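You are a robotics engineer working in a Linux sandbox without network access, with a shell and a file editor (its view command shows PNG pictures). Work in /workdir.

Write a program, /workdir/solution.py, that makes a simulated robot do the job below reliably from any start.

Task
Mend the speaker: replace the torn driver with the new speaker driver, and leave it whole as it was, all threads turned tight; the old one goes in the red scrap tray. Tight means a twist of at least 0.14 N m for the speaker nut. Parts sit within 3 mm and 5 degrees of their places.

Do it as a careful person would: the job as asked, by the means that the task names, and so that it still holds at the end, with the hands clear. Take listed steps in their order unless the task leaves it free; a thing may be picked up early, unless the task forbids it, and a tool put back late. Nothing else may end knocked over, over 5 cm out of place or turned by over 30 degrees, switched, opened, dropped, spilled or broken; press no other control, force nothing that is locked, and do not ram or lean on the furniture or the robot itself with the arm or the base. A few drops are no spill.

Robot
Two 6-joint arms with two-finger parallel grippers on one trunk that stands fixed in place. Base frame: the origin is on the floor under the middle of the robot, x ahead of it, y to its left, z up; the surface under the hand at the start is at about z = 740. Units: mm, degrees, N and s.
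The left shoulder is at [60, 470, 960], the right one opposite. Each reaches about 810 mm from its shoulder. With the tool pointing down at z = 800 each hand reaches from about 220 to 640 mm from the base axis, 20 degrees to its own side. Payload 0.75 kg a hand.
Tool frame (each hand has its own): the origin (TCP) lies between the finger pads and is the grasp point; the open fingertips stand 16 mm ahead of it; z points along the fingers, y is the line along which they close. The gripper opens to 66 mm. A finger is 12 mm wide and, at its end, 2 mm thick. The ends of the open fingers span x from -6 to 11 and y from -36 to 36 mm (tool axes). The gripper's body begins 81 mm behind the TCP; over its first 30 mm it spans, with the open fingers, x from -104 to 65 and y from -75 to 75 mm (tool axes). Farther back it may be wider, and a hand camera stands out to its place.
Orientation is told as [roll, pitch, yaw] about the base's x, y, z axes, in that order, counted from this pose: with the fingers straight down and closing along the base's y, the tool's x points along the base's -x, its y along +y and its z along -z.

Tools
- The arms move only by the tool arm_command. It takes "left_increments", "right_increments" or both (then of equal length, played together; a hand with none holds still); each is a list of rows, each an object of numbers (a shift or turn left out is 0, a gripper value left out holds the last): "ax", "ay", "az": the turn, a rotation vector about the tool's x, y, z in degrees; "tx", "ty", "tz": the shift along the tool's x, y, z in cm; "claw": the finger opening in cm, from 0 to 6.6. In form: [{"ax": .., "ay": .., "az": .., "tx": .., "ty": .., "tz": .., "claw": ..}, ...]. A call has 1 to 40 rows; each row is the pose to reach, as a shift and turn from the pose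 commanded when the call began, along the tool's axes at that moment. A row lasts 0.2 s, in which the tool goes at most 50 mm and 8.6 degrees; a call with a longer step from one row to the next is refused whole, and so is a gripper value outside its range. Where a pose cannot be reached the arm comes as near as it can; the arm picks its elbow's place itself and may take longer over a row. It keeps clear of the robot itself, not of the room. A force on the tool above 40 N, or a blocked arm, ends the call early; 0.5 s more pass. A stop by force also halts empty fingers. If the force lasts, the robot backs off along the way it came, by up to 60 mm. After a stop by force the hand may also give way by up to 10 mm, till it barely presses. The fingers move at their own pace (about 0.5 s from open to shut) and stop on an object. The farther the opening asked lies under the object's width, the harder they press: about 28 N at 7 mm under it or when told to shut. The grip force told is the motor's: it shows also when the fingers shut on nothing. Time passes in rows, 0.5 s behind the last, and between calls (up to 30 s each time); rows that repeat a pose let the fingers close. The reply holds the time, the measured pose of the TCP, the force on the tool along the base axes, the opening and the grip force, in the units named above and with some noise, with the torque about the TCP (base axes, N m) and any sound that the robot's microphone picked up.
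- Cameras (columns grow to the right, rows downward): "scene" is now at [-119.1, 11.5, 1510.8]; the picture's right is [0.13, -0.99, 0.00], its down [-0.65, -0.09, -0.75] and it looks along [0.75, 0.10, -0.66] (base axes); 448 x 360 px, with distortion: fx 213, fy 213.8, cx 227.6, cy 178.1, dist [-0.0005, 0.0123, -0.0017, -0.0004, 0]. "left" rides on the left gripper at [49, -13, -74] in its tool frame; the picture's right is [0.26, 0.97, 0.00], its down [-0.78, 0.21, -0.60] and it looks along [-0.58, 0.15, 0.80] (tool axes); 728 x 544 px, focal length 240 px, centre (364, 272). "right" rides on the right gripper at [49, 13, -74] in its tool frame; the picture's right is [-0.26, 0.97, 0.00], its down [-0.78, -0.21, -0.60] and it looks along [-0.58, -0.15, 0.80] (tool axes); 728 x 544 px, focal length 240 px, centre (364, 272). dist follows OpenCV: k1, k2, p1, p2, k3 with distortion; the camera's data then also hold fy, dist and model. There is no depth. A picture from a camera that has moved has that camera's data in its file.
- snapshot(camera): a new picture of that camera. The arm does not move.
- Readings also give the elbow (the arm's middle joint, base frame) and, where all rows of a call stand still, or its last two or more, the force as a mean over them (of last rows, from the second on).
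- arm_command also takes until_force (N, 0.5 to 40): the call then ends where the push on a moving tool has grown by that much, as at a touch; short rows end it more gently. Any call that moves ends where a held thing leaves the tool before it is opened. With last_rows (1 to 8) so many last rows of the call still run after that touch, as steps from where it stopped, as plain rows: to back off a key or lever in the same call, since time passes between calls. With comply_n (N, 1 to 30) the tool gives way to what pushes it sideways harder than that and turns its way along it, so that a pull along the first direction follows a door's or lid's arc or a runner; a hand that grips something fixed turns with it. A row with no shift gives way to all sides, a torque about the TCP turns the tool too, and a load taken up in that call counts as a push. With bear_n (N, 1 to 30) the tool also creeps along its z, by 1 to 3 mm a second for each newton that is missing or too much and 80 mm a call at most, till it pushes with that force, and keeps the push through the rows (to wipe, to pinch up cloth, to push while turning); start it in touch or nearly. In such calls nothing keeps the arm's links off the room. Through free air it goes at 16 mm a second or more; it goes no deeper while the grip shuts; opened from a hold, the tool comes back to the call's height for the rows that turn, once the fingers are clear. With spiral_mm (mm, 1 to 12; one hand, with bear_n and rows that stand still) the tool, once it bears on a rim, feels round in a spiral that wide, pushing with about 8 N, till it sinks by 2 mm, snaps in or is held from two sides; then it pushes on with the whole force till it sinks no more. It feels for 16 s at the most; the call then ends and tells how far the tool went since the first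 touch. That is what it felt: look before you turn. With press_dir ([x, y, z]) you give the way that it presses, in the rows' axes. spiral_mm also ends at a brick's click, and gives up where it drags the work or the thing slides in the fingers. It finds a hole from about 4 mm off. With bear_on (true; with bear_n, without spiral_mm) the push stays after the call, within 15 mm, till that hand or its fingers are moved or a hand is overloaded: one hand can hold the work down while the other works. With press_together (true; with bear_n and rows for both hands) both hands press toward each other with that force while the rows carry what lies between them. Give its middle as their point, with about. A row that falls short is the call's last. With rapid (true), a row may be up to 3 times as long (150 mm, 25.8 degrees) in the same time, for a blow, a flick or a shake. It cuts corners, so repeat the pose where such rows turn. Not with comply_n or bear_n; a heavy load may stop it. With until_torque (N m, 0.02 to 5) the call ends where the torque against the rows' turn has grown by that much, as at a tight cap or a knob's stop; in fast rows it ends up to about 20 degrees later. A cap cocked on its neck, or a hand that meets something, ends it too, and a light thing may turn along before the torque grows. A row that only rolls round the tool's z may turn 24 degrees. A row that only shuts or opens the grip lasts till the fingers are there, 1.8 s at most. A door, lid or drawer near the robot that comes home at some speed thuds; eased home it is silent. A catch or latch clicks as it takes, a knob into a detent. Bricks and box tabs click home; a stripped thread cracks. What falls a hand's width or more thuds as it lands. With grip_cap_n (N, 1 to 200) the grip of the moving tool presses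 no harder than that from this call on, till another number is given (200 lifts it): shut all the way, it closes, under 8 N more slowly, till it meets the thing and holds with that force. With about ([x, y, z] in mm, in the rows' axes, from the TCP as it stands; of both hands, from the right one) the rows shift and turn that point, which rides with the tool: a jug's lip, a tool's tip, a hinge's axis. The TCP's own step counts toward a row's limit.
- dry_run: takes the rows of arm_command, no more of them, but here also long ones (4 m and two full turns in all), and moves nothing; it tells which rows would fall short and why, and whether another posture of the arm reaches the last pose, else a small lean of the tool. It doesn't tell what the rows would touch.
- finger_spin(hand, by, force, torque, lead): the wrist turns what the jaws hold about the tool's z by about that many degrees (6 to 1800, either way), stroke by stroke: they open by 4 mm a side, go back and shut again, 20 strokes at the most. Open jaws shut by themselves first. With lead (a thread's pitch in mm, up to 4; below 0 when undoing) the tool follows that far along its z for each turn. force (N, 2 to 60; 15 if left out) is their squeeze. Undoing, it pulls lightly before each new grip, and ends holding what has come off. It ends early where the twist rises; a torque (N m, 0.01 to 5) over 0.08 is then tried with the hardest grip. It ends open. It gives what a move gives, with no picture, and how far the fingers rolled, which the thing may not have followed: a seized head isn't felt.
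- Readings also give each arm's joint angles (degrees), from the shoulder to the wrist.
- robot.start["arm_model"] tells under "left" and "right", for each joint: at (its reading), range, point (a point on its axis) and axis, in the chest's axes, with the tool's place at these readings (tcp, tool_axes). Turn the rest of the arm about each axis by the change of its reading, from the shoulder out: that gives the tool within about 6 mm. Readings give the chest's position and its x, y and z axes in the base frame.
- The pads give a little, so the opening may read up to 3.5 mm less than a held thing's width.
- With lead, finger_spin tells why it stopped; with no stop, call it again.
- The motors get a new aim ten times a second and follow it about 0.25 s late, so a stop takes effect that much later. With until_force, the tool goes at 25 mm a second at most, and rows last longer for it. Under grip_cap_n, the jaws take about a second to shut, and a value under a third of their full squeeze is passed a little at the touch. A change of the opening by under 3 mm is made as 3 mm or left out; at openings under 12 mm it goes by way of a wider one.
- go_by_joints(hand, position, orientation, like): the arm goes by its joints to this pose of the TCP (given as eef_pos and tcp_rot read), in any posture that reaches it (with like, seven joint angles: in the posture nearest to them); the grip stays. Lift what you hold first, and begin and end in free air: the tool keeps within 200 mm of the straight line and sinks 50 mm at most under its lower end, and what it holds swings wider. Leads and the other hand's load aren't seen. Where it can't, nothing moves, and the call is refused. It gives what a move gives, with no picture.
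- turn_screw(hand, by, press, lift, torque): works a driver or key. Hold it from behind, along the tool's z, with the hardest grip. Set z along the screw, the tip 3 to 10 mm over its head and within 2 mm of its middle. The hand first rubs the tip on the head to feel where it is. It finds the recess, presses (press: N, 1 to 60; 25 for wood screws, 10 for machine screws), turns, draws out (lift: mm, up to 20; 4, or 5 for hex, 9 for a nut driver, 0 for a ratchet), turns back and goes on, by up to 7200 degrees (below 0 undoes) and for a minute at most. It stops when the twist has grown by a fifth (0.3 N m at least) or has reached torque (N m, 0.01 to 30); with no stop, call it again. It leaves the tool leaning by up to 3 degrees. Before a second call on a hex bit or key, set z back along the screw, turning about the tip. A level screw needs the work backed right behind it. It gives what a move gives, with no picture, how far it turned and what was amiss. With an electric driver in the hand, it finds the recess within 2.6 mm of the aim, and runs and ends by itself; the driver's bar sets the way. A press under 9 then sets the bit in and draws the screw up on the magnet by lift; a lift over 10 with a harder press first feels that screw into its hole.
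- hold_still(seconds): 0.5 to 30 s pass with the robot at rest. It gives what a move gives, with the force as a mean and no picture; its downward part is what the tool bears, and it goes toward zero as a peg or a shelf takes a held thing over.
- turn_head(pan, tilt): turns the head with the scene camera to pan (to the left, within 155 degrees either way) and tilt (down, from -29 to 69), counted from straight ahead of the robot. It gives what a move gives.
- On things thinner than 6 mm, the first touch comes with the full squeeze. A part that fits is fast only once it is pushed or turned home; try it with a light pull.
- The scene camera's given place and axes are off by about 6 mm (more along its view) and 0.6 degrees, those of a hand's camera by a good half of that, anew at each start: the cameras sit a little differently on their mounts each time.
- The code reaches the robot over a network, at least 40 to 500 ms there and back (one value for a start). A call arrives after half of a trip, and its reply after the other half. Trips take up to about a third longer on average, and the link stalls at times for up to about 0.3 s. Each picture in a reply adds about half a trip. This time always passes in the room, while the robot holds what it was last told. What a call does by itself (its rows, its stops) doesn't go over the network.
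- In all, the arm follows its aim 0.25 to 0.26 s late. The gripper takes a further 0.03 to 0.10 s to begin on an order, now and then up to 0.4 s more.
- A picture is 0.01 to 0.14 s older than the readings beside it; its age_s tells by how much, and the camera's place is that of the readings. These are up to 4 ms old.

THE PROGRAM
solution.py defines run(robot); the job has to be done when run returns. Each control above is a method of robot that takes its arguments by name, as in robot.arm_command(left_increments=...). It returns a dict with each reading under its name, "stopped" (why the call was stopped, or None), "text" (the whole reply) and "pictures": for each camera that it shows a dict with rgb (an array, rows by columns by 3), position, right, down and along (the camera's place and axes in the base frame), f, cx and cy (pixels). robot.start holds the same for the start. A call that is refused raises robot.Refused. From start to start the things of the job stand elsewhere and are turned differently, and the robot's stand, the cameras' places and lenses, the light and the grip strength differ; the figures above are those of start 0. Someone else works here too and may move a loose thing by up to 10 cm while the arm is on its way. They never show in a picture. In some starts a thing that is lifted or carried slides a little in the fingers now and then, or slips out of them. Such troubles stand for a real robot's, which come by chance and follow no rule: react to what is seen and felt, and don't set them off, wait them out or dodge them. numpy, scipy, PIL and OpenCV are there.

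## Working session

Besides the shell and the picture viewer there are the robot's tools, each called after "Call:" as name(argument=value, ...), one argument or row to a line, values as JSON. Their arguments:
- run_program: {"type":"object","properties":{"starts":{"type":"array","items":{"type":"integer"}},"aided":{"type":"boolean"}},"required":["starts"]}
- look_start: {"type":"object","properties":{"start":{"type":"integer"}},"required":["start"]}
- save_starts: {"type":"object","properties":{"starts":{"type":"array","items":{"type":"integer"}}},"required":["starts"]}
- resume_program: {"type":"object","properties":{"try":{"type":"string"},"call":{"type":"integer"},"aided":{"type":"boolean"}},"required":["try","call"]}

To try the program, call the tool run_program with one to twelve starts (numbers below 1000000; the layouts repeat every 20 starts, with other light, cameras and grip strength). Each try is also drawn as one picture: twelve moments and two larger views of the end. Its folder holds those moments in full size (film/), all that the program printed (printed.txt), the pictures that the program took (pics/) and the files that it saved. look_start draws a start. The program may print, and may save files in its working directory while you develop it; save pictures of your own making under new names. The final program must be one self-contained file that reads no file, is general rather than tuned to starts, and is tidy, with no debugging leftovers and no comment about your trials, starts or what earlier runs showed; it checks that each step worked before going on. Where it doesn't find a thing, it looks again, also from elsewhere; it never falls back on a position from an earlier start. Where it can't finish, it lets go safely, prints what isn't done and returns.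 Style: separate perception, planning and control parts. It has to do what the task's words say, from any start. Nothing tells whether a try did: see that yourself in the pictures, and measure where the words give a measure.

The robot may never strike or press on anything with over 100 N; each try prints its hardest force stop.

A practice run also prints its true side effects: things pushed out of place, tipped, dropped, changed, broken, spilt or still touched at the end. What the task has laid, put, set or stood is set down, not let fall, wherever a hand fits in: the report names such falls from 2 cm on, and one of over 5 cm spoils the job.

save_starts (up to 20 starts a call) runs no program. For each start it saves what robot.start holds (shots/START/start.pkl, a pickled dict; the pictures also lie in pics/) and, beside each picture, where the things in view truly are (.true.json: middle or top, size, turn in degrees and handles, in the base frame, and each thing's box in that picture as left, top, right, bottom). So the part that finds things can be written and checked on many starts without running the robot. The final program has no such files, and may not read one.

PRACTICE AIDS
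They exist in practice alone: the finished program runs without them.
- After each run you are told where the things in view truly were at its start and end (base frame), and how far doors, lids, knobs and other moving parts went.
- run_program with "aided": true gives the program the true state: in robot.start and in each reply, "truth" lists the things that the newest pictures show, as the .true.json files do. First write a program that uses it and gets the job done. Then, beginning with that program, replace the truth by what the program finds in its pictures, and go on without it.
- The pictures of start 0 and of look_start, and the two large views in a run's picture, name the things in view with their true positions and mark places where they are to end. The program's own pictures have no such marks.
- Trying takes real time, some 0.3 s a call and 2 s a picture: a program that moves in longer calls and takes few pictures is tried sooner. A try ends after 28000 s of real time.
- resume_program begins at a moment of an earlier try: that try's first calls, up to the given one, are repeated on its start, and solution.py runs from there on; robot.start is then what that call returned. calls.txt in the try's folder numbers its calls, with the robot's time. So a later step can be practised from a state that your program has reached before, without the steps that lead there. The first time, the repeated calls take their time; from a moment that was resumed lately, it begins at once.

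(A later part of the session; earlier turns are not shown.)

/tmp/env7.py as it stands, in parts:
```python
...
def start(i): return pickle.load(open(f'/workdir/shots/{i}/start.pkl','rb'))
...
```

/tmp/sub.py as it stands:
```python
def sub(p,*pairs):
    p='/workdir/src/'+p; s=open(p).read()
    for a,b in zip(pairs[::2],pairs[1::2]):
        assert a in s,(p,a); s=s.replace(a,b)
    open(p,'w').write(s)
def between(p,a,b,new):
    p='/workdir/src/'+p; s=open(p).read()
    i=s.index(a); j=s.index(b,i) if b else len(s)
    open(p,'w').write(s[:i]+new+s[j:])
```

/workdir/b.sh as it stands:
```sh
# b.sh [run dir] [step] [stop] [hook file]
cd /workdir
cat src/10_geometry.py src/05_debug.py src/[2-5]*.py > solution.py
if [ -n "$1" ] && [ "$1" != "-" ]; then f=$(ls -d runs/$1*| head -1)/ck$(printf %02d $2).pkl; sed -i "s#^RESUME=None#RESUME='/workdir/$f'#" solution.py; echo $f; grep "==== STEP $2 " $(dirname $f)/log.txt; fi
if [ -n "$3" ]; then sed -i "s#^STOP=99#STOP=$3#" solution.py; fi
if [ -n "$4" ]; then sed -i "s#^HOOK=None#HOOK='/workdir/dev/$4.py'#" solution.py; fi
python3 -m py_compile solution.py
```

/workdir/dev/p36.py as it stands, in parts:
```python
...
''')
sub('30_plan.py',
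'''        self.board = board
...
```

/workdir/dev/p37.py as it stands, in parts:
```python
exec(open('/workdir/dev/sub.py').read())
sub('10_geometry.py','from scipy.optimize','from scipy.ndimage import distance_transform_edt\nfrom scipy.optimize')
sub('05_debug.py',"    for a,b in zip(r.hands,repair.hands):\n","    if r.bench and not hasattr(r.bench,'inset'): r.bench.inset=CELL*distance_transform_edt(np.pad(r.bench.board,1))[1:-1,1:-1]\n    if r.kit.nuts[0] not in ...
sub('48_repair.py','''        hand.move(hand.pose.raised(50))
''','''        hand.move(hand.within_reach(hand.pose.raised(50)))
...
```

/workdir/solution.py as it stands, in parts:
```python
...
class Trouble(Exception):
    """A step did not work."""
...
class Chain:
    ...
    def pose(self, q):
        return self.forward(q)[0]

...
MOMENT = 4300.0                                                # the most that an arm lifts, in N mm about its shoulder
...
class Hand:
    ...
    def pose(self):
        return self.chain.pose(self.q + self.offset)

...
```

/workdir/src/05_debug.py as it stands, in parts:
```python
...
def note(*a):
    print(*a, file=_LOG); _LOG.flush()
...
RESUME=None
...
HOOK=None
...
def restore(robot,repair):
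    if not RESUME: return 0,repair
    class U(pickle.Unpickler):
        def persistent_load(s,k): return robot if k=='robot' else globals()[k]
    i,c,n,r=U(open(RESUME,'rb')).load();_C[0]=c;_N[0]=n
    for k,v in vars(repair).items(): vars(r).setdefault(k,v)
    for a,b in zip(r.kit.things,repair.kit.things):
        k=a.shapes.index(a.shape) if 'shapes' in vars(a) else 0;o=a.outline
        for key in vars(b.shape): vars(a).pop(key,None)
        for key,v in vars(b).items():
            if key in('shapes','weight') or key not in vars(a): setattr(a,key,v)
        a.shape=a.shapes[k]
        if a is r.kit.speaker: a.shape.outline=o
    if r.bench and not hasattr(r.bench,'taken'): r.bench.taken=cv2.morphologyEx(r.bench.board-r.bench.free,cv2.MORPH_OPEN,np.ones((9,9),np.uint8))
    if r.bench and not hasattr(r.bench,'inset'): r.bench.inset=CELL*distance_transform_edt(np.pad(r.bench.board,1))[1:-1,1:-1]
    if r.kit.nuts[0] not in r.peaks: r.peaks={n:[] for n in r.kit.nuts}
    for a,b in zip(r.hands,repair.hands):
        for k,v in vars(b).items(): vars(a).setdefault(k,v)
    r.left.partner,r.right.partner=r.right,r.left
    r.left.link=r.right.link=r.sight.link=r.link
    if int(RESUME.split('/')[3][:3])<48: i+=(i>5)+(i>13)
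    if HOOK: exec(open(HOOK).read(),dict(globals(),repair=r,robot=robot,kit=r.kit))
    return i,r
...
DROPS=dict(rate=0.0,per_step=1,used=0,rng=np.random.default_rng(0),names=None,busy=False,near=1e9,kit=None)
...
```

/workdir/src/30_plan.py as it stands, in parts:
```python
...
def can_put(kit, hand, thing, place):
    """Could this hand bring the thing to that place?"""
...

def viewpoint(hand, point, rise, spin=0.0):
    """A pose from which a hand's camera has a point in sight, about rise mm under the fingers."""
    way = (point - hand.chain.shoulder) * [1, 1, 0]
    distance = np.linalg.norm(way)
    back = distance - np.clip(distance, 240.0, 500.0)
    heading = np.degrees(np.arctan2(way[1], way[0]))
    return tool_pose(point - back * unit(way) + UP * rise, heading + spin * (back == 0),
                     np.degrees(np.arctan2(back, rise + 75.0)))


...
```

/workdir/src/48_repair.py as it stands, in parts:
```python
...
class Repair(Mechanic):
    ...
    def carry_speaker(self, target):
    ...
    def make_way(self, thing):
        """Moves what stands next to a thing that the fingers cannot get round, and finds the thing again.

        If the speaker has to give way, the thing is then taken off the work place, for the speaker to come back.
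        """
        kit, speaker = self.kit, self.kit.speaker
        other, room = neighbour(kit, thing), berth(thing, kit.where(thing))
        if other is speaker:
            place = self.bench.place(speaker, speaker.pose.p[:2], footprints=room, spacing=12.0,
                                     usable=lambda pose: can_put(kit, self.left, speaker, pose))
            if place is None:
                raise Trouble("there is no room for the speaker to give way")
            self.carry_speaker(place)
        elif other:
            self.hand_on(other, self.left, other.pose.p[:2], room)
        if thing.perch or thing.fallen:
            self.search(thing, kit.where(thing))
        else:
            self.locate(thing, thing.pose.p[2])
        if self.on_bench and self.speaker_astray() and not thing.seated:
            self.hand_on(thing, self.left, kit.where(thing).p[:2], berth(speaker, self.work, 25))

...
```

```bash
cd /workdir; cat > /tmp/e.py <<'EOF'
exec(open('/workdir/dev/sub.py').read())
sub('48_repair.py','''            place = self.bench.place(speaker, speaker.pose.p[:2], footprints=room, spacing=12.0,
                                     usable=lambda pose: can_put(kit, self.left, speaker, pose))
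            if place is None:
                raise Trouble("there is no room for the speaker to give way")
            self.carry_speaker(place)
''','''            self.carry_speaker(plan_giving_way(self.bench, self.left, room))
''')
sub('30_plan.py','''def viewpoint(hand''','''def plan_giving_way(bench, hand, footprints):
    """The nearest free place, clear of these footprints, to which the hand has reach and strength for the speaker."""
    speaker = bench.kit.speaker

    def suits(pose):
        lever = np.linalg.norm((pose.p - hand.chain.shoulder)[:2])
        return lever * speaker.weight < 0.95 * MOMENT and can_put(bench.kit, hand, speaker, pose)

    place = bench.place(speaker, speaker.pose.p[:2], suits, footprints, spacing=12.0)
    if place is None:
        raise Trouble("there is no room for the speaker to give way")
    return place


def viewpoint(hand''')
sub('05_debug.py','''    if not RESUME: return 0,repair
''','''    if not RESUME:
        if HOOK: exec(open(HOOK).read(),dict(globals(),repair=repair,robot=robot,kit=repair.kit))
        return 0,repair
''')
EOF
python3 /tmp/e.py; cat > dev/hstress.py <<'EOF'
seed=int(abs(robot.start['left_eef_pos'][0])*10+abs(robot.start['right_eef_pos'][1])*1000)
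DROPS.update(rate=0.05,per_step=2,rng=np.random.default_rng(seed),near=25,names=['torn driver','new driver'])
if seed%3==0: DROPS.update(per_step=1,names=['torn driver','new driver','nut','clamp plate'])
note('STRESS',DROPS)
EOF
sh b.sh - 0 12 hstress; grep -n "^STOP\|^HOOK\|^RESUME" solution.py; python3 dev/lint.py 2>&1 | tail
```

```text
252:RESUME=None
253:STOP=12
254:HOOK='/workdir/dev/hstress.py'
unused global sync
unused def sync
unused def persistent_id
unused def persistent_load
unused local nn show
unused local s persistent_id
unused local s persistent_load
```

Call:
run_program(
  starts=[161,163,168,169,172,175],
  aided=true,
)

```text
start 161: the program ran to its end; ended at 1285 s after 433 calls; force stops 0; side effects: none; picture: runs/048_start161/film.png
truly, at the start (base frame, mm): speaker body middle [492.0, 384.0, 789.0], turned -72.0 degrees; speaker driver middle [509.0, 171.0, 763.0], turned 33.0 degrees; speaker grille middle [492.0, 384.0, 817.0], turned -72.0 degrees; red scrap tray top [565.0, -197.0, 744.0], turned -117.0 degrees; work board middle [543.0, 226.0, 745.0], turned -91.0 degrees; scrap tray middle [565.0, -197.0, 750.0], turned -117.0 degrees
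truly, at the end (base frame, mm): speaker body middle [328.0, 98.0, 789.0], turned -88.0 degrees; speaker driver middle [327.0, 125.0, 798.0], turned -82.0 degrees; speaker driver middle [329.0, 71.0, 798.0], turned -129.0 degrees; driver clamp middle [328.0, 98.0, 815.0], turned -88.0 degrees; speaker nut middle [288.0, 253.0, 756.0], turned -105.0 degrees; speaker nut middle [330.0, 28.0, 829.0], turned -173.0 degrees; speaker grille middle [469.0, 243.0, 771.0], turned -179.0 degrees; torn driver middle [568.0, -196.0, 757.0], turned -151.0 degrees; red scrap tray top [569.0, -195.0, 744.0], turned -117.0 degrees; work board middle [543.0, 226.0, 745.0], turned -91.0 degrees; speaker leaflet middle [716.0, 223.0, 883.0], turned -91.0 degrees; scrap tray middle [569.0, -195.0, 750.0], turned -117.0 degrees
While fitting the new driver, the new driver slipped out of the fingers.
While fitting the new driver, the new driver slipped out of the fingers.
While fitting the new driver, the new driver does not sit in its place.
While fitting the clamp plate, the clamp plate has slid to the fingertips.
The speaker is mended and the torn driver lies in the scrap tray.

start 163: the program ran to its end; ended at 966 s after 352 calls; force stops 0; side effects: none; picture: runs/048_start163/film.png
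truly, at the start (base frame, mm): speaker body middle [476.0, 279.0, 789.0], turned -107.0 degrees; speaker driver middle [308.0, 161.0, 763.0], turned -125.0 degrees; speaker grille middle [476.0, 279.0, 817.0], turned -107.0 degrees; red scrap tray top [390.0, -284.0, 744.0], turned -111.0 degrees; work board middle [463.0, 148.0, 745.0], turned -92.0 degrees; speaker leaflet middle [637.0, 141.0, 883.0], turned -92.0 degrees; scrap tray middle [390.0, -284.0, 750.0], turned -111.0 degrees
truly, at the end (base frame, mm): speaker body middle [348.0, 99.0, 789.0], turned -92.0 degrees; speaker driver middle [349.0, 126.0, 798.0], turned -91.0 degrees; speaker driver middle [347.0, 72.0, 798.0], turned 34.0 degrees; driver clamp middle [348.0, 98.0, 815.0], turned -92.0 degrees; speaker nut middle [261.0, 222.0, 756.0], turned -106.0 degrees; speaker nut middle [345.0, 29.0, 829.0], turned 178.0 degrees; speaker grille middle [468.0, 99.0, 771.0], turned -89.0 degrees; torn driver middle [390.0, -283.0, 757.0], turned -141.0 degrees; red scrap tray top [391.0, -283.0, 744.0], turned -111.0 degrees; work board middle [464.0, 148.0, 745.0], turned -92.0 degrees; speaker leaflet middle [637.0, 141.0, 883.0], turned -92.0 degrees; scrap tray middle [391.0, -283.0, 750.0], turned -111.0 degrees
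While fitting the new driver, the new driver slipped out of the fingers.
The speaker is mended and the torn driver lies in the scrap tray.

start 168: the program ran to its end; ended at 1051 s after 361 calls; force stops 0; side effects: none; picture: runs/048_start168/film.png
truly, at the start (base frame, mm): speaker body middle [456.0, 229.0, 789.0], turned -72.0 degrees; speaker driver middle [430.0, 23.0, 763.0], turned -41.0 degrees; speaker grille middle [456.0, 229.0, 817.0], turned -72.0 degrees; red scrap tray top [427.0, -215.0, 744.0], turned -76.0 degrees; work board middle [454.0, 206.0, 745.0], turned -88.0 degrees; scrap tray middle [427.0, -215.0, 750.0], turned -76.0 degrees; speaker leaflet middle [627.0, 212.0, 883.0], turned -88.0 degrees
truly, at the end (base frame, mm): speaker body middle [338.0, 87.0, 789.0], turned -90.0 degrees; speaker driver middle [339.0, 114.0, 798.0], turned -91.0 degrees; speaker driver middle [339.0, 60.0, 798.0], turned -134.0 degrees; driver clamp middle [339.0, 88.0, 815.0], turned -90.0 degrees; speaker nut middle [249.0, 157.0, 756.0], turned -106.0 degrees; speaker nut middle [338.0, 17.0, 829.0], turned 120.0 degrees; speaker grille middle [445.0, 220.0, 771.0], turned -90.0 degrees; torn driver middle [429.0, -213.0, 757.0], turned -38.0 degrees; red scrap tray top [428.0, -214.0, 744.0], turned -76.0 degrees; work board middle [454.0, 207.0, 745.0], turned -88.0 degrees; speaker leaflet middle [628.0, 212.0, 883.0], turned -88.0 degrees; scrap tray middle [428.0, -214.0, 750.0], turned -76.0 degrees
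While putting the torn driver in the scrap tray, the torn driver slipped out of the fingers.
The speaker is mended and the torn driver lies in the scrap tray.

start 169: the program ran to its end; ended at 953 s after 336 calls; force stops 0; side effects: none; picture: runs/048_start169/film.png
truly, at the start (base frame, mm): speaker body middle [308.0, -23.0, 789.0], turned -100.0 degrees; speaker driver middle [451.0, 195.0, 763.0], turned 68.0 degrees; speaker grille middle [308.0, -23.0, 817.0], turned -100.0 degrees; red scrap tray top [404.0, -289.0, 744.0], turned -74.0 degrees; work board middle [468.0, 144.0, 745.0], turned -90.0 degrees; speaker leaflet middle [641.0, 144.0, 883.0], turned -90.0 degrees; scrap tray middle [404.0, -289.0, 750.0], turned -74.0 degrees
truly, at the end (base frame, mm): speaker body middle [345.0, 88.0, 789.0], turned -84.0 degrees; speaker driver middle [342.0, 114.0, 798.0], turned -86.0 degrees; speaker driver middle [347.0, 60.0, 798.0], turned -137.0 degrees; driver clamp middle [344.0, 88.0, 815.0], turned -85.0 degrees; speaker nut middle [260.0, 159.0, 756.0], turned -106.0 degrees; speaker nut middle [352.0, 18.0, 829.0], turned -173.0 degrees; speaker grille middle [419.0, 267.0, 771.0], turned -180.0 degrees; torn driver middle [407.0, -287.0, 757.0], turned -164.0 degrees; red scrap tray top [408.0, -287.0, 744.0], turned -74.0 degrees; work board middle [468.0, 144.0, 745.0], turned -90.0 degrees; speaker leaflet middle [642.0, 144.0, 883.0], turned -90.0 degrees; scrap tray middle [408.0, -287.0, 750.0], turned -74.0 degrees
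While fitting the clamp plate, the clamp plate does not keep its place.
The speaker is mended and the torn driver lies in the scrap tray.

start 172: the program ran to its end; ended at 1130 s after 395 calls; force stops 0; side effects: none; picture: runs/048_start172/film.png
truly, at the start (base frame, mm): speaker body middle [326.0, 106.0, 789.0], turned -88.0 degrees; speaker driver middle [393.0, 342.0, 763.0], turned -19.0 degrees; speaker grille middle [326.0, 106.0, 817.0], turned -88.0 degrees; red scrap tray top [322.0, -188.0, 744.0], turned -74.0 degrees; scrap tray middle [322.0, -188.0, 750.0], turned -74.0 degrees; speaker leaflet middle [635.0, 213.0, 883.0], turned -88.0 degrees; work board middle [461.0, 208.0, 745.0], turned -88.0 degrees
truly, at the end (base frame, mm): speaker body middle [332.0, 88.0, 789.0], turned -88.0 degrees; speaker driver middle [331.0, 115.0, 798.0], turned -87.0 degrees; speaker driver middle [333.0, 61.0, 798.0], turned 104.0 degrees; driver clamp middle [332.0, 88.0, 815.0], turned -88.0 degrees; speaker nut middle [252.0, 78.0, 756.0], turned -107.0 degrees; speaker nut middle [334.0, 18.0, 830.0], turned 92.0 degrees; speaker grille middle [273.0, 215.0, 771.0], turned -91.0 degrees; torn driver middle [324.0, -185.0, 757.0], turned -134.0 degrees; red scrap tray top [324.0, -186.0, 744.0], turned -74.0 degrees; work board middle [461.0, 208.0, 745.0], turned -88.0 degrees; scrap tray middle [324.0, -186.0, 750.0], turned -74.0 degrees; speaker leaflet middle [635.0, 213.0, 883.0], turned -88.0 degrees
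While taking the first nut off, the nut slipped out of the fingers.
While taking the clamp plate off, the clamp plate slipped out of the fingers.
While starting the first nut, the nut slipped out of the fingers.
While starting the first nut, a nut did not catch its thread.
The speaker is mended and the torn driver lies in the scrap tray.

start 175: the program ran to its end; ended at 1224 s after 400 calls; force stops 0; side effects: none; picture: runs/048_start175/film.png
truly, at the start (base frame, mm): speaker body middle [412.0, 229.0, 789.0], turned -65.0 degrees; speaker driver middle [476.0, 20.0, 763.0], turned -113.0 degrees; speaker grille middle [412.0, 229.0, 817.0], turned -65.0 degrees; red scrap tray top [545.0, -238.0, 744.0], turned -90.0 degrees; work board middle [577.0, 169.0, 745.0], turned -86.0 degrees; scrap tray middle [545.0, -238.0, 750.0], turned -90.0 degrees; speaker leaflet middle [750.0, 182.0, 883.0], turned -86.0 degrees
truly, at the end (base frame, mm): speaker body middle [331.0, 84.0, 789.0], turned -92.0 degrees; speaker driver middle [332.0, 111.0, 798.0], turned -92.0 degrees; speaker driver middle [330.0, 57.0, 798.0], turned 35.0 degrees; driver clamp middle [331.0, 85.0, 815.0], turned -92.0 degrees; speaker nut middle [324.0, 237.0, 756.0], turned -107.0 degrees; speaker nut middle [329.0, 14.0, 829.0], turned -91.0 degrees; speaker grille middle [533.0, 137.0, 771.0], turned -90.0 degrees; torn driver middle [548.0, -238.0, 757.0], turned -151.0 degrees; red scrap tray top [547.0, -237.0, 744.0], turned -90.0 degrees; work board middle [578.0, 169.0, 745.0], turned -86.0 degrees; scrap tray middle [547.0, -237.0, 750.0], turned -90.0 degrees; speaker leaflet middle [751.0, 182.0, 883.0], turned -86.0 degrees
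While fitting the clamp plate, the clamp plate has slid to the fingertips.
The speaker is mended and the torn driver lies in the scrap tray.
```

```bash
cd /workdir; grep -n "STRESS\|FORCED\|TROUBLE" runs/048_*/log.txt | cut -c1-220; grep "==== STEP" runs/048_start163/log.txt
```

```text
runs/048_start161/log.txt:1:STRESS {'rate': 0.05, 'per_step': 2, 'used': 0, 'rng': Generator(PCG64) at 0x7F1FA756ACE0, 'names': ['torn driver', 'new driver'], 'busy': False, 'near': 25, 'kit': None}
runs/048_start161/log.txt:389:==== FORCED DROP new driver [349.  68. 834.] speaker frame [-26.  -1.  84.] call 269 real 1024
runs/048_start161/log.txt:390:TROUBLE the new driver slipped out of the fingers 
runs/048_start161/log.txt:413:==== FORCED DROP new driver [342.  65. 825.] speaker frame [-28.   4.  75.] call 284 real 1079
runs/048_start161/log.txt:414:TROUBLE the new driver slipped out of the fingers 
runs/048_start161/log.txt:466:TROUBLE the new driver does not sit in its place 
runs/048_start161/log.txt:531:TROUBLE the clamp plate has slid to the fingertips 
runs/048_start163/log.txt:1:STRESS {'rate': 0.05, 'per_step': 2, 'used': 0, 'rng': Generator(PCG64) at 0x7F76A3382CE0, 'names': ['torn driver', 'new driver'], 'busy': False, 'near': 25, 'kit': None}
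runs/048_start163/log.txt:415:==== FORCED DROP new driver [353.  70. 805.] speaker frame [-26.  -1.  55.] call 283 real 984
runs/048_start163/log.txt:416:TROUBLE the new driver slipped out of the fingers 
runs/048_start168/log.txt:1:STRESS {'rate': 0.05, 'per_step': 2, 'used': 0, 'rng': Generator(PCG64) at 0x7FECAD902CE0, 'names': ['torn driver', 'new driver'], 'busy': False, 'near': 25, 'kit': None}
runs/048_start168/log.txt:347:==== FORCED DROP torn driver [307.  49. 859.] speaker frame [-38.  47. 109.] call 237 real 893
runs/048_start168/log.txt:348:TROUBLE the torn driver slipped out of the fingers 
runs/048_start169/log.txt:1:STRESS {'rate': 0.05, 'per_step': 2, 'used': 0, 'rng': Generator(PCG64) at 0x7F587ACA2CE0, 'names': ['torn driver', 'new driver'], 'busy': False, 'near': 25, 'kit': None}
runs/048_start169/log.txt:407:TROUBLE the clamp plate does not keep its place 
runs/048_start172/log.txt:1:STRESS {'rate': 0.05, 'per_step': 1, 'used': 0, 'rng': Generator(PCG64) at 0x7F9FB5C72CE0, 'names': ['torn driver', 'new driver', 'nut', 'clamp plate'], 'busy': False, 'near': 25, 'kit': None}
runs/048_start172/log.txt:292:==== FORCED DROP nut [349.  18. 863.] speaker frame [-72.   3. 113.] call 198 real 775
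runs/048_start172/log.txt:293:TROUBLE the nut slipped out of the fingers 
runs/048_start172/log.txt:337:==== FORCED DROP clamp plate [349.  87. 835.] speaker frame [-4. -3. 85.] call 228 real 844
runs/048_start172/log.txt:338:TROUBLE the clamp plate slipped out of the fingers 
runs/048_start172/log.txt:516:==== FORCED DROP nut [341.  23. 847.] speaker frame [-69.   4.  97.] call 339 real 1195
runs/048_start172/log.txt:517:TROUBLE the nut slipped out of the fingers 
runs/048_start172/log.txt:561:TROUBLE a nut did not catch its thread 
runs/048_start175/log.txt:1:STRESS {'rate': 0.05, 'per_step': 2, 'used': 0, 'rng': Generator(PCG64) at 0x7F5E9987ECE0, 'names': ['torn driver', 'new driver'], 'busy': False, 'near': 25, 'kit': None}
runs/048_start175/log.txt:502:TROUBLE the clamp plate has slid to the fingertips 
==== STEP 0 finding the speaker and the new driver call 0 real 1 cpu 1
==== STEP 1 bringing the speaker within reach of both hands call 7 real 30 cpu 9
==== STEP 2 taking the grille off call 43 real 136 cpu 15
==== STEP 3 bringing the new driver within reach call 88 real 321 cpu 21
==== STEP 4 loosening the first nut call 88 real 321 cpu 21
==== STEP 5 taking the second nut off call 120 real 446 cpu 23
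==== STEP 6 taking the first nut off call 177 real 702 cpu 28
==== STEP 7 taking the clamp plate off call 221 real 851 cpu 32
==== STEP 8 finding the torn driver call 237 real 886 cpu 34
==== STEP 9 putting the torn driver in the scrap tray call 239 real 889 cpu 34
==== STEP 10 fitting the new driver call 263 real 935 cpu 38
==== STEP 11 fitting the clamp plate call 289 real 994 cpu 48
==== STEP 12 starting the first nut call 317 real 1101 cpu 53
```

```bash
cd /workdir && cat final.sh && sh final.sh; grep -n "DBG\|hook\|STOP" solution.py | head; awk 'length>120' solution.py | wc -l; python3 -m py_compile solution.py && echo ok; wc -l solution.py; nproc
```

```text
# builds the final solution.py (no debugging) from src/
cd /workdir
cat src/10_geometry.py src/[2-5]*.py | grep -v '# DBG$' > solution.py
python3 -m py_compile solution.py && python3 dev/lint.py; grep -n 'note(\|DBG\|verify(\|show(' solution.py; wc -l solution.py
2743 solution.py
0
ok
2743 solution.py
2
```

Call:
run_program(
  starts=[212,213,214,215,216,217],
  aided=false,
)

```text
start 212: the program ran to its end; ended at 3138 s after 1276 calls; force stops 0; side effects: none; picture: runs/049_start212/film.png
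truly, at the start (base frame, mm): speaker body middle [326.0, 106.0, 789.0], turned -88.0 degrees; speaker driver middle [393.0, 342.0, 763.0], turned -19.0 degrees; speaker grille middle [326.0, 106.0, 817.0], turned -88.0 degrees; red scrap tray top [322.0, -188.0, 744.0], turned -74.0 degrees; work board middle [461.0, 208.0, 745.0], turned -88.0 degrees; speaker leaflet middle [635.0, 213.0, 883.0], turned -88.0 degrees; scrap tray middle [322.0, -188.0, 750.0], turned -74.0 degrees
truly, at the end (base frame, mm): speaker body middle [333.0, 101.0, 789.0], turned -90.0 degrees; speaker grille middle [333.0, 101.0, 817.0], turned -90.0 degrees; torn driver middle [327.0, -188.0, 757.0], turned -134.0 degrees; red scrap tray top [323.0, -187.0, 744.0], turned -74.0 degrees; work board middle [461.0, 209.0, 745.0], turned -89.0 degrees; scrap tray middle [323.0, -187.0, 750.0], turned -74.0 degrees; speaker leaflet middle [634.0, 213.0, 883.0], turned -88.0 degrees
While screwing the first nut tight, a nut did not grow tight.
While screwing the first nut tight, the fingers did not hold the nut.
While screwing the first nut tight, a nut did not grow tight.
A nut is turned tight with 0.18 N m.
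A nut is turned tight with 0.21 N m.
The speaker is mended and the torn driver lies in the scrap tray.

start 213: the program ran to its end; ended at 2027 s after 770 calls; force stops 0; side effects: none; picture: runs/049_start213/film.png
truly, at the start (base frame, mm): speaker body middle [448.0, 166.0, 789.0], turned -133.0 degrees; speaker driver middle [498.0, -118.0, 763.0], turned -148.0 degrees; speaker grille middle [448.0, 166.0, 817.0], turned -133.0 degrees; red scrap tray top [436.0, -394.0, 744.0], turned -122.0 degrees; work board middle [521.0, 68.0, 745.0], turned -86.0 degrees; speaker leaflet middle [695.0, 81.0, 883.0], turned -86.0 degrees
truly, at the end (base frame, mm): speaker body middle [457.0, 175.0, 789.0], turned -133.0 degrees; speaker grille middle [457.0, 175.0, 817.0], turned -133.0 degrees; torn driver middle [437.0, -396.0, 757.0], turned 177.0 degrees; red scrap tray top [437.0, -393.0, 744.0], turned -122.0 degrees; scrap tray middle [437.0, -393.0, 750.0], turned -122.0 degrees
While screwing the first nut tight, the fingers did not hold the nut.
A nut is turned tight with 0.16 N m.
A nut is turned tight with 0.20 N m.
The speaker is mended and the torn driver lies in the scrap tray.

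start 214: the program ran to its end; ended at 1758 s after 639 calls; force stops 0; side effects: none; picture: runs/049_start214/film.png
truly, at the start (base frame, mm): speaker body middle [399.0, 286.0, 789.0], turned -73.0 degrees; speaker driver middle [452.0, 108.0, 763.0], turned 46.0 degrees; speaker grille middle [399.0, 286.0, 817.0], turned -73.0 degrees; red scrap tray top [566.0, -235.0, 744.0], turned -117.0 degrees; work board middle [495.0, 175.0, 745.0], turned -90.0 degrees; speaker leaflet middle [669.0, 175.0, 883.0], turned -90.0 degrees
truly, at the end (base frame, mm): speaker body middle [399.0, 287.0, 789.0], turned -75.0 degrees; speaker grille middle [399.0, 287.0, 817.0], turned -75.0 degrees; torn driver middle [570.0, -234.0, 757.0], turned -149.0 degrees; red scrap tray top [570.0, -234.0, 744.0], turned -116.0 degrees; work board middle [495.0, 175.0, 745.0], turned -90.0 degrees; scrap tray middle [570.0, -234.0, 750.0], turned -116.0 degrees
While starting the first nut, the fingers did not hold the nut.
A nut is turned tight with 0.18 N m.
A nut is turned tight with 0.23 N m.
While pressing the grille on, the grille does not keep its place.
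While pressing the grille on, the grille has been moved.
The speaker is mended and the torn driver lies in the scrap tray.

start 215: the program ran to its end; ended at 2301 s after 822 calls; force stops 0; side effects: none; picture: runs/049_start215/film.png
truly, at the start (base frame, mm): speaker body middle [412.0, 229.0, 789.0], turned -65.0 degrees; speaker driver middle [476.0, 20.0, 763.0], turned -113.0 degrees; speaker grille middle [412.0, 229.0, 817.0], turned -65.0 degrees; red scrap tray top [545.0, -238.0, 744.0], turned -90.0 degrees; scrap tray middle [545.0, -238.0, 750.0], turned -90.0 degrees; work board middle [577.0, 169.0, 745.0], turned -86.0 degrees
truly, at the end (base frame, mm): speaker body middle [426.0, 228.0, 789.0], turned -66.0 degrees; speaker grille middle [426.0, 228.0, 817.0], turned -66.0 degrees; torn driver middle [548.0, -237.0, 757.0], turned -149.0 degrees; red scrap tray top [547.0, -237.0, 744.0], turned -90.0 degrees; scrap tray middle [547.0, -237.0, 750.0], turned -90.0 degrees
While screwing the first nut tight, a nut did not grow tight.
A nut is turned tight with 0.17 N m.
A nut is turned tight with 0.20 N m.
The speaker is mended and the torn driver lies in the scrap tray.

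start 216: the program ran to its end; ended at 1788 s after 643 calls; force stops 0; side effects: none; picture: runs/049_start216/film.png
truly, at the start (base frame, mm): speaker body middle [519.0, 265.0, 789.0], turned -69.0 degrees; speaker driver middle [402.0, 249.0, 763.0], turned -121.0 degrees; speaker grille middle [519.0, 265.0, 817.0], turned -69.0 degrees; red scrap tray top [532.0, -178.0, 744.0], turned -85.0 degrees; work board middle [526.0, 268.0, 745.0], turned -89.0 degrees; speaker leaflet middle [700.0, 272.0, 883.0], turned -89.0 degrees; scrap tray middle [532.0, -178.0, 750.0], turned -85.0 degrees
truly, at the end (base frame, mm): speaker body middle [517.0, 262.0, 789.0], turned -70.0 degrees; speaker grille middle [517.0, 262.0, 817.0], turned -70.0 degrees; torn driver middle [536.0, -178.0, 757.0], turned -144.0 degrees; red scrap tray top [534.0, -177.0, 744.0], turned -85.0 degrees; work board middle [526.0, 268.0, 745.0], turned -89.0 degrees; scrap tray middle [534.0, -177.0, 750.0], turned -85.0 degrees; speaker leaflet middle [700.0, 272.0, 883.0], turned -89.0 degrees
A nut is turned tight with 0.22 N m.
A nut is turned tight with 0.23 N m.
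The speaker is mended and the torn driver lies in the scrap tray.

start 217: the program ran to its end; ended at 2371 s after 949 calls; force stops 0; side effects: none; picture: runs/049_start217/film.png
truly, at the start (base frame, mm): speaker body middle [507.0, 184.0, 789.0], turned -58.0 degrees; speaker driver middle [583.0, 17.0, 763.0], turned -85.0 degrees; speaker grille middle [507.0, 184.0, 817.0], turned -58.0 degrees; red scrap tray top [589.0, -324.0, 744.0], turned -87.0 degrees; work board middle [547.0, 97.0, 745.0], turned -86.0 degrees; scrap tray middle [589.0, -324.0, 750.0], turned -87.0 degrees; speaker leaflet middle [720.0, 108.0, 883.0], turned -86.0 degrees
truly, at the end (base frame, mm): speaker body middle [522.0, 179.0, 789.0], turned -50.0 degrees; speaker grille middle [522.0, 179.0, 817.0], turned -50.0 degrees; torn driver middle [593.0, -324.0, 757.0], turned -176.0 degrees; red scrap tray top [592.0, -323.0, 744.0], turned -87.0 degrees; scrap tray middle [592.0, -323.0, 750.0], turned -87.0 degrees
While screwing the first nut tight, a nut did not grow tight.
A nut is turned tight with 0.19 N m.
A nut is turned tight with 0.22 N m.
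The speaker is mended and the torn driver lies in the scrap tray.
```

```bash
cd /workdir; cp solution.py dev/final_b.py; cp -r src src_bak14; ls runs/049_start212; ls runs/049_start212/film
```

```text
calls.txt
film
film.png
pics
printed.txt
solution.py
00_0s.png
01_56s.png
02_156s.png
03_252s.png
04_504s.png
05_776s.png
06_1071s.png
07_1328s.png
08_1815s.png
09_2238s.png
10_2897s.png
11_3138s.png
```

View /workdir/runs/049_start212/film.png

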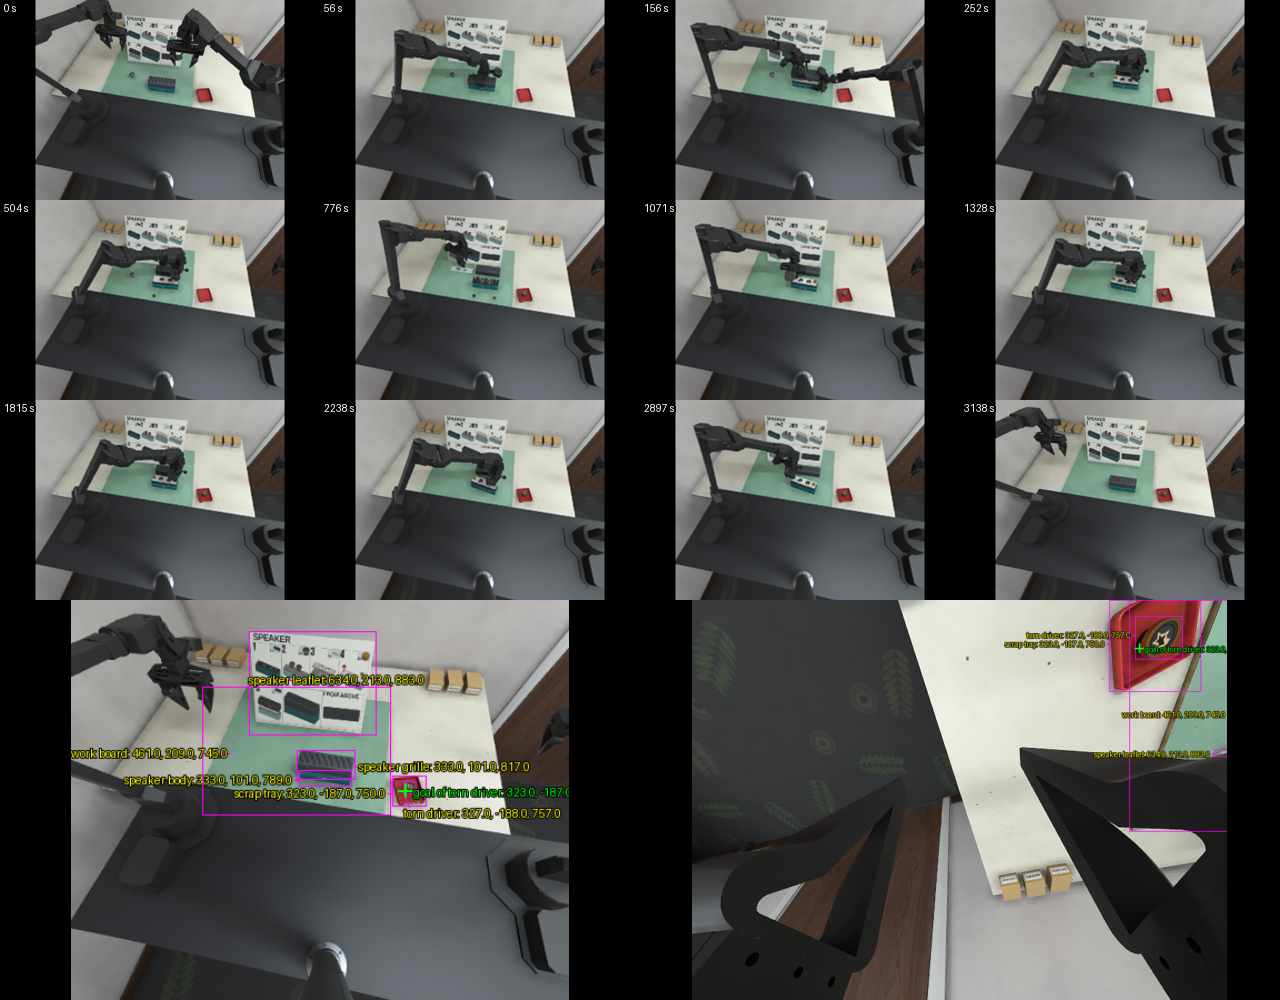

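```bash
cd /workdir; ls src dev; grep -n "did not grow tight\|did not hold the nut\|turned tight" solution.py; grep -n "^class \|^def " solution.py | sed -n 1,200p
```

```text
dev:
base.py
cal.py
cal13.pkl
cal19.pkl
cal2.py
cal4.pkl
calb13.pkl
calb19.pkl
calb4.pkl
ck.py
col.py
dims.py
drift.py
drops.txt
e1.py
e2.py
e3.py
e4.py
e5.py
e6.py
e7.py
e8.py
ef.py
env.py
final_a.py
final_b.py
fing.pkl
fing.py
h93.py
hack.py
hcurve.py
hdrop.py
hdrv.py
hedge.py
hstress.py
lib.py
lifts.py
lint.py
mont.py
n1.py
n2.py
off.py
p31.py
p32.py
p33.py
p34.py
p35.py
p36.py
p37.py
phase.py
plancheck.py
plancheck2.py
plancheck3.py
probe
raw.py
reach.py
sees.py
show.py
slips.py
state12.pkl
sub.py
swingcheck.py
tip.py
wr.py

src:
05_debug.py
10_geometry.py
20_camera.py
22_parts.py
23_kit.py
24_fit.py
26_survey.py
28_sight.py
30_plan.py
40_control.py
44_mechanic.py
48_repair.py
2297:            raise Trouble("the fingers did not hold the nut")
2627:            raise Trouble("a nut did not grow tight")
2628:        print(f"A nut is turned tight with {max(self.peaks[nut]):.2f} N m.")
23:class Trouble(Exception):
27:class Slipped(Trouble):
35:class Lost(Trouble):
43:class Strayed(Trouble):
51:class Hemmed(Trouble):
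59:def unit(v):
64:def turn(vector):
69:def turn_vector(matrix):
73:def wrap(angle, period=360.0):
77:class Pose:
125:def tool_pose(p, yaw=0.0, lean=0.0):
130:class Solid:
162:class Chain:
252:def sample(image, pixels):
257:def peaks(profiles, places):
265:class Lens:
284:def told_pose(picture):
290:def nominal_mount(side):
298:def finger_samples(opening):
306:def finger_solids(opening):
311:def fit_mount(side, picture, opening):
358:class Outline:
395:class Silhouette(Outline):
420:def prism(layer, bottom, top, *section):
434:def painted(outline):
441:def edge(kind, layer, z, radius, half_x=None, half_y=None, depth=8.0):
468:def ends(outline):
472:def sides(outline):
501:class Shape:
519:def toppled(silhouette, rotation, middle, *handling, **more):
526:def driver_shapes(outline, face, flange):
542:def nut_shapes():
547:def grille_shapes():
556:class Thing:
574:class Kit:
688:def ramp(values, low, high):
692:def board_colour(rgb):
702:def colour_layers(rgb, board):
719:class View:
760:class Match:
774:def rough_scores(view, outline, pose, steps, reach):
787:def rough_poses(view, outline, pose, spread, keep=3):
812:def edge_shifts(view, outline, pose, reach, screens):
841:def refine(view, outline, pose, prior, spread, screens):
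862:def find(view, outline, pose, spread, screens=()):
871:def sweep(view, thing, centre, radius, screens, keep=5):
889:def blots(view, thing, screens, cell=3.0):
907:def dotted(view, pose, screens):
928:class Survey:
1029:class Sight:
1178:class Bench:
1246:def berth(thing, place, width=50.0):
1253:def touches(thing, footprints, margin=10.0):
1258:def work_footprints(kit, work):
1263:def gateway(kit, hand, start, goal, height):
1279:def skyline(kit, start, end):
1303:def grip_pose(thing, spin=0.0, lean=0.0):
1309:def grip_shifts(thing, place):
1321:def opening_for(thing):
1325:def headroom(thing, grip):
1330:def hand_points(thing):
1337:def neighbour(kit, thing):
1345:def grip_effort(kit, hand, thing, place, grip, margin=6.0):
1363:class Carry:
1371:def plan_carry(kit, hand, thing, target, into_speaker=False):
1390:def can_take(kit, hand, thing, place, margin=6.0):
1396:def can_put(kit, hand, thing, place):
1405:def can_lean(bench, hand, thing, place, grip, margin=6.0):
1411:def swing_grips(bench, hand, thing, place, margin=6.0):
1423:def plan_swing(bench, hands, thing):
1437:def leaves_room(bench, hand, thing, pose):
1446:def plan_handing(bench, hands, thing, taker, near, footprints=()):
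1468:def plan_giving_way(bench, hand, footprints):
1482:def viewpoint(hand, point, rise, spin=0.0):
1492:def lookouts(hand, base, thing):
1499:def on_edge(place):
1504:def plan_flattening(kit, hands, plate):
1516:def gripped_pose(thing, seen):
1533:def eased(count):
1539:class Link:
1555:class Hand:
1816:class Mechanic:
2135:class Repair(Mechanic):
2690:def steps(repair):
2714:def attempt(repair, name, step, tries=12):
2730:def run(robot):
```

```bash
cd /workdir; for s in 212 213 215 217; do echo == $s; grep -n "finger_spin" runs/049_start$s/calls.txt | cut -c1-260; done
```

```text
== 212
== 213
== 215
== 217
```

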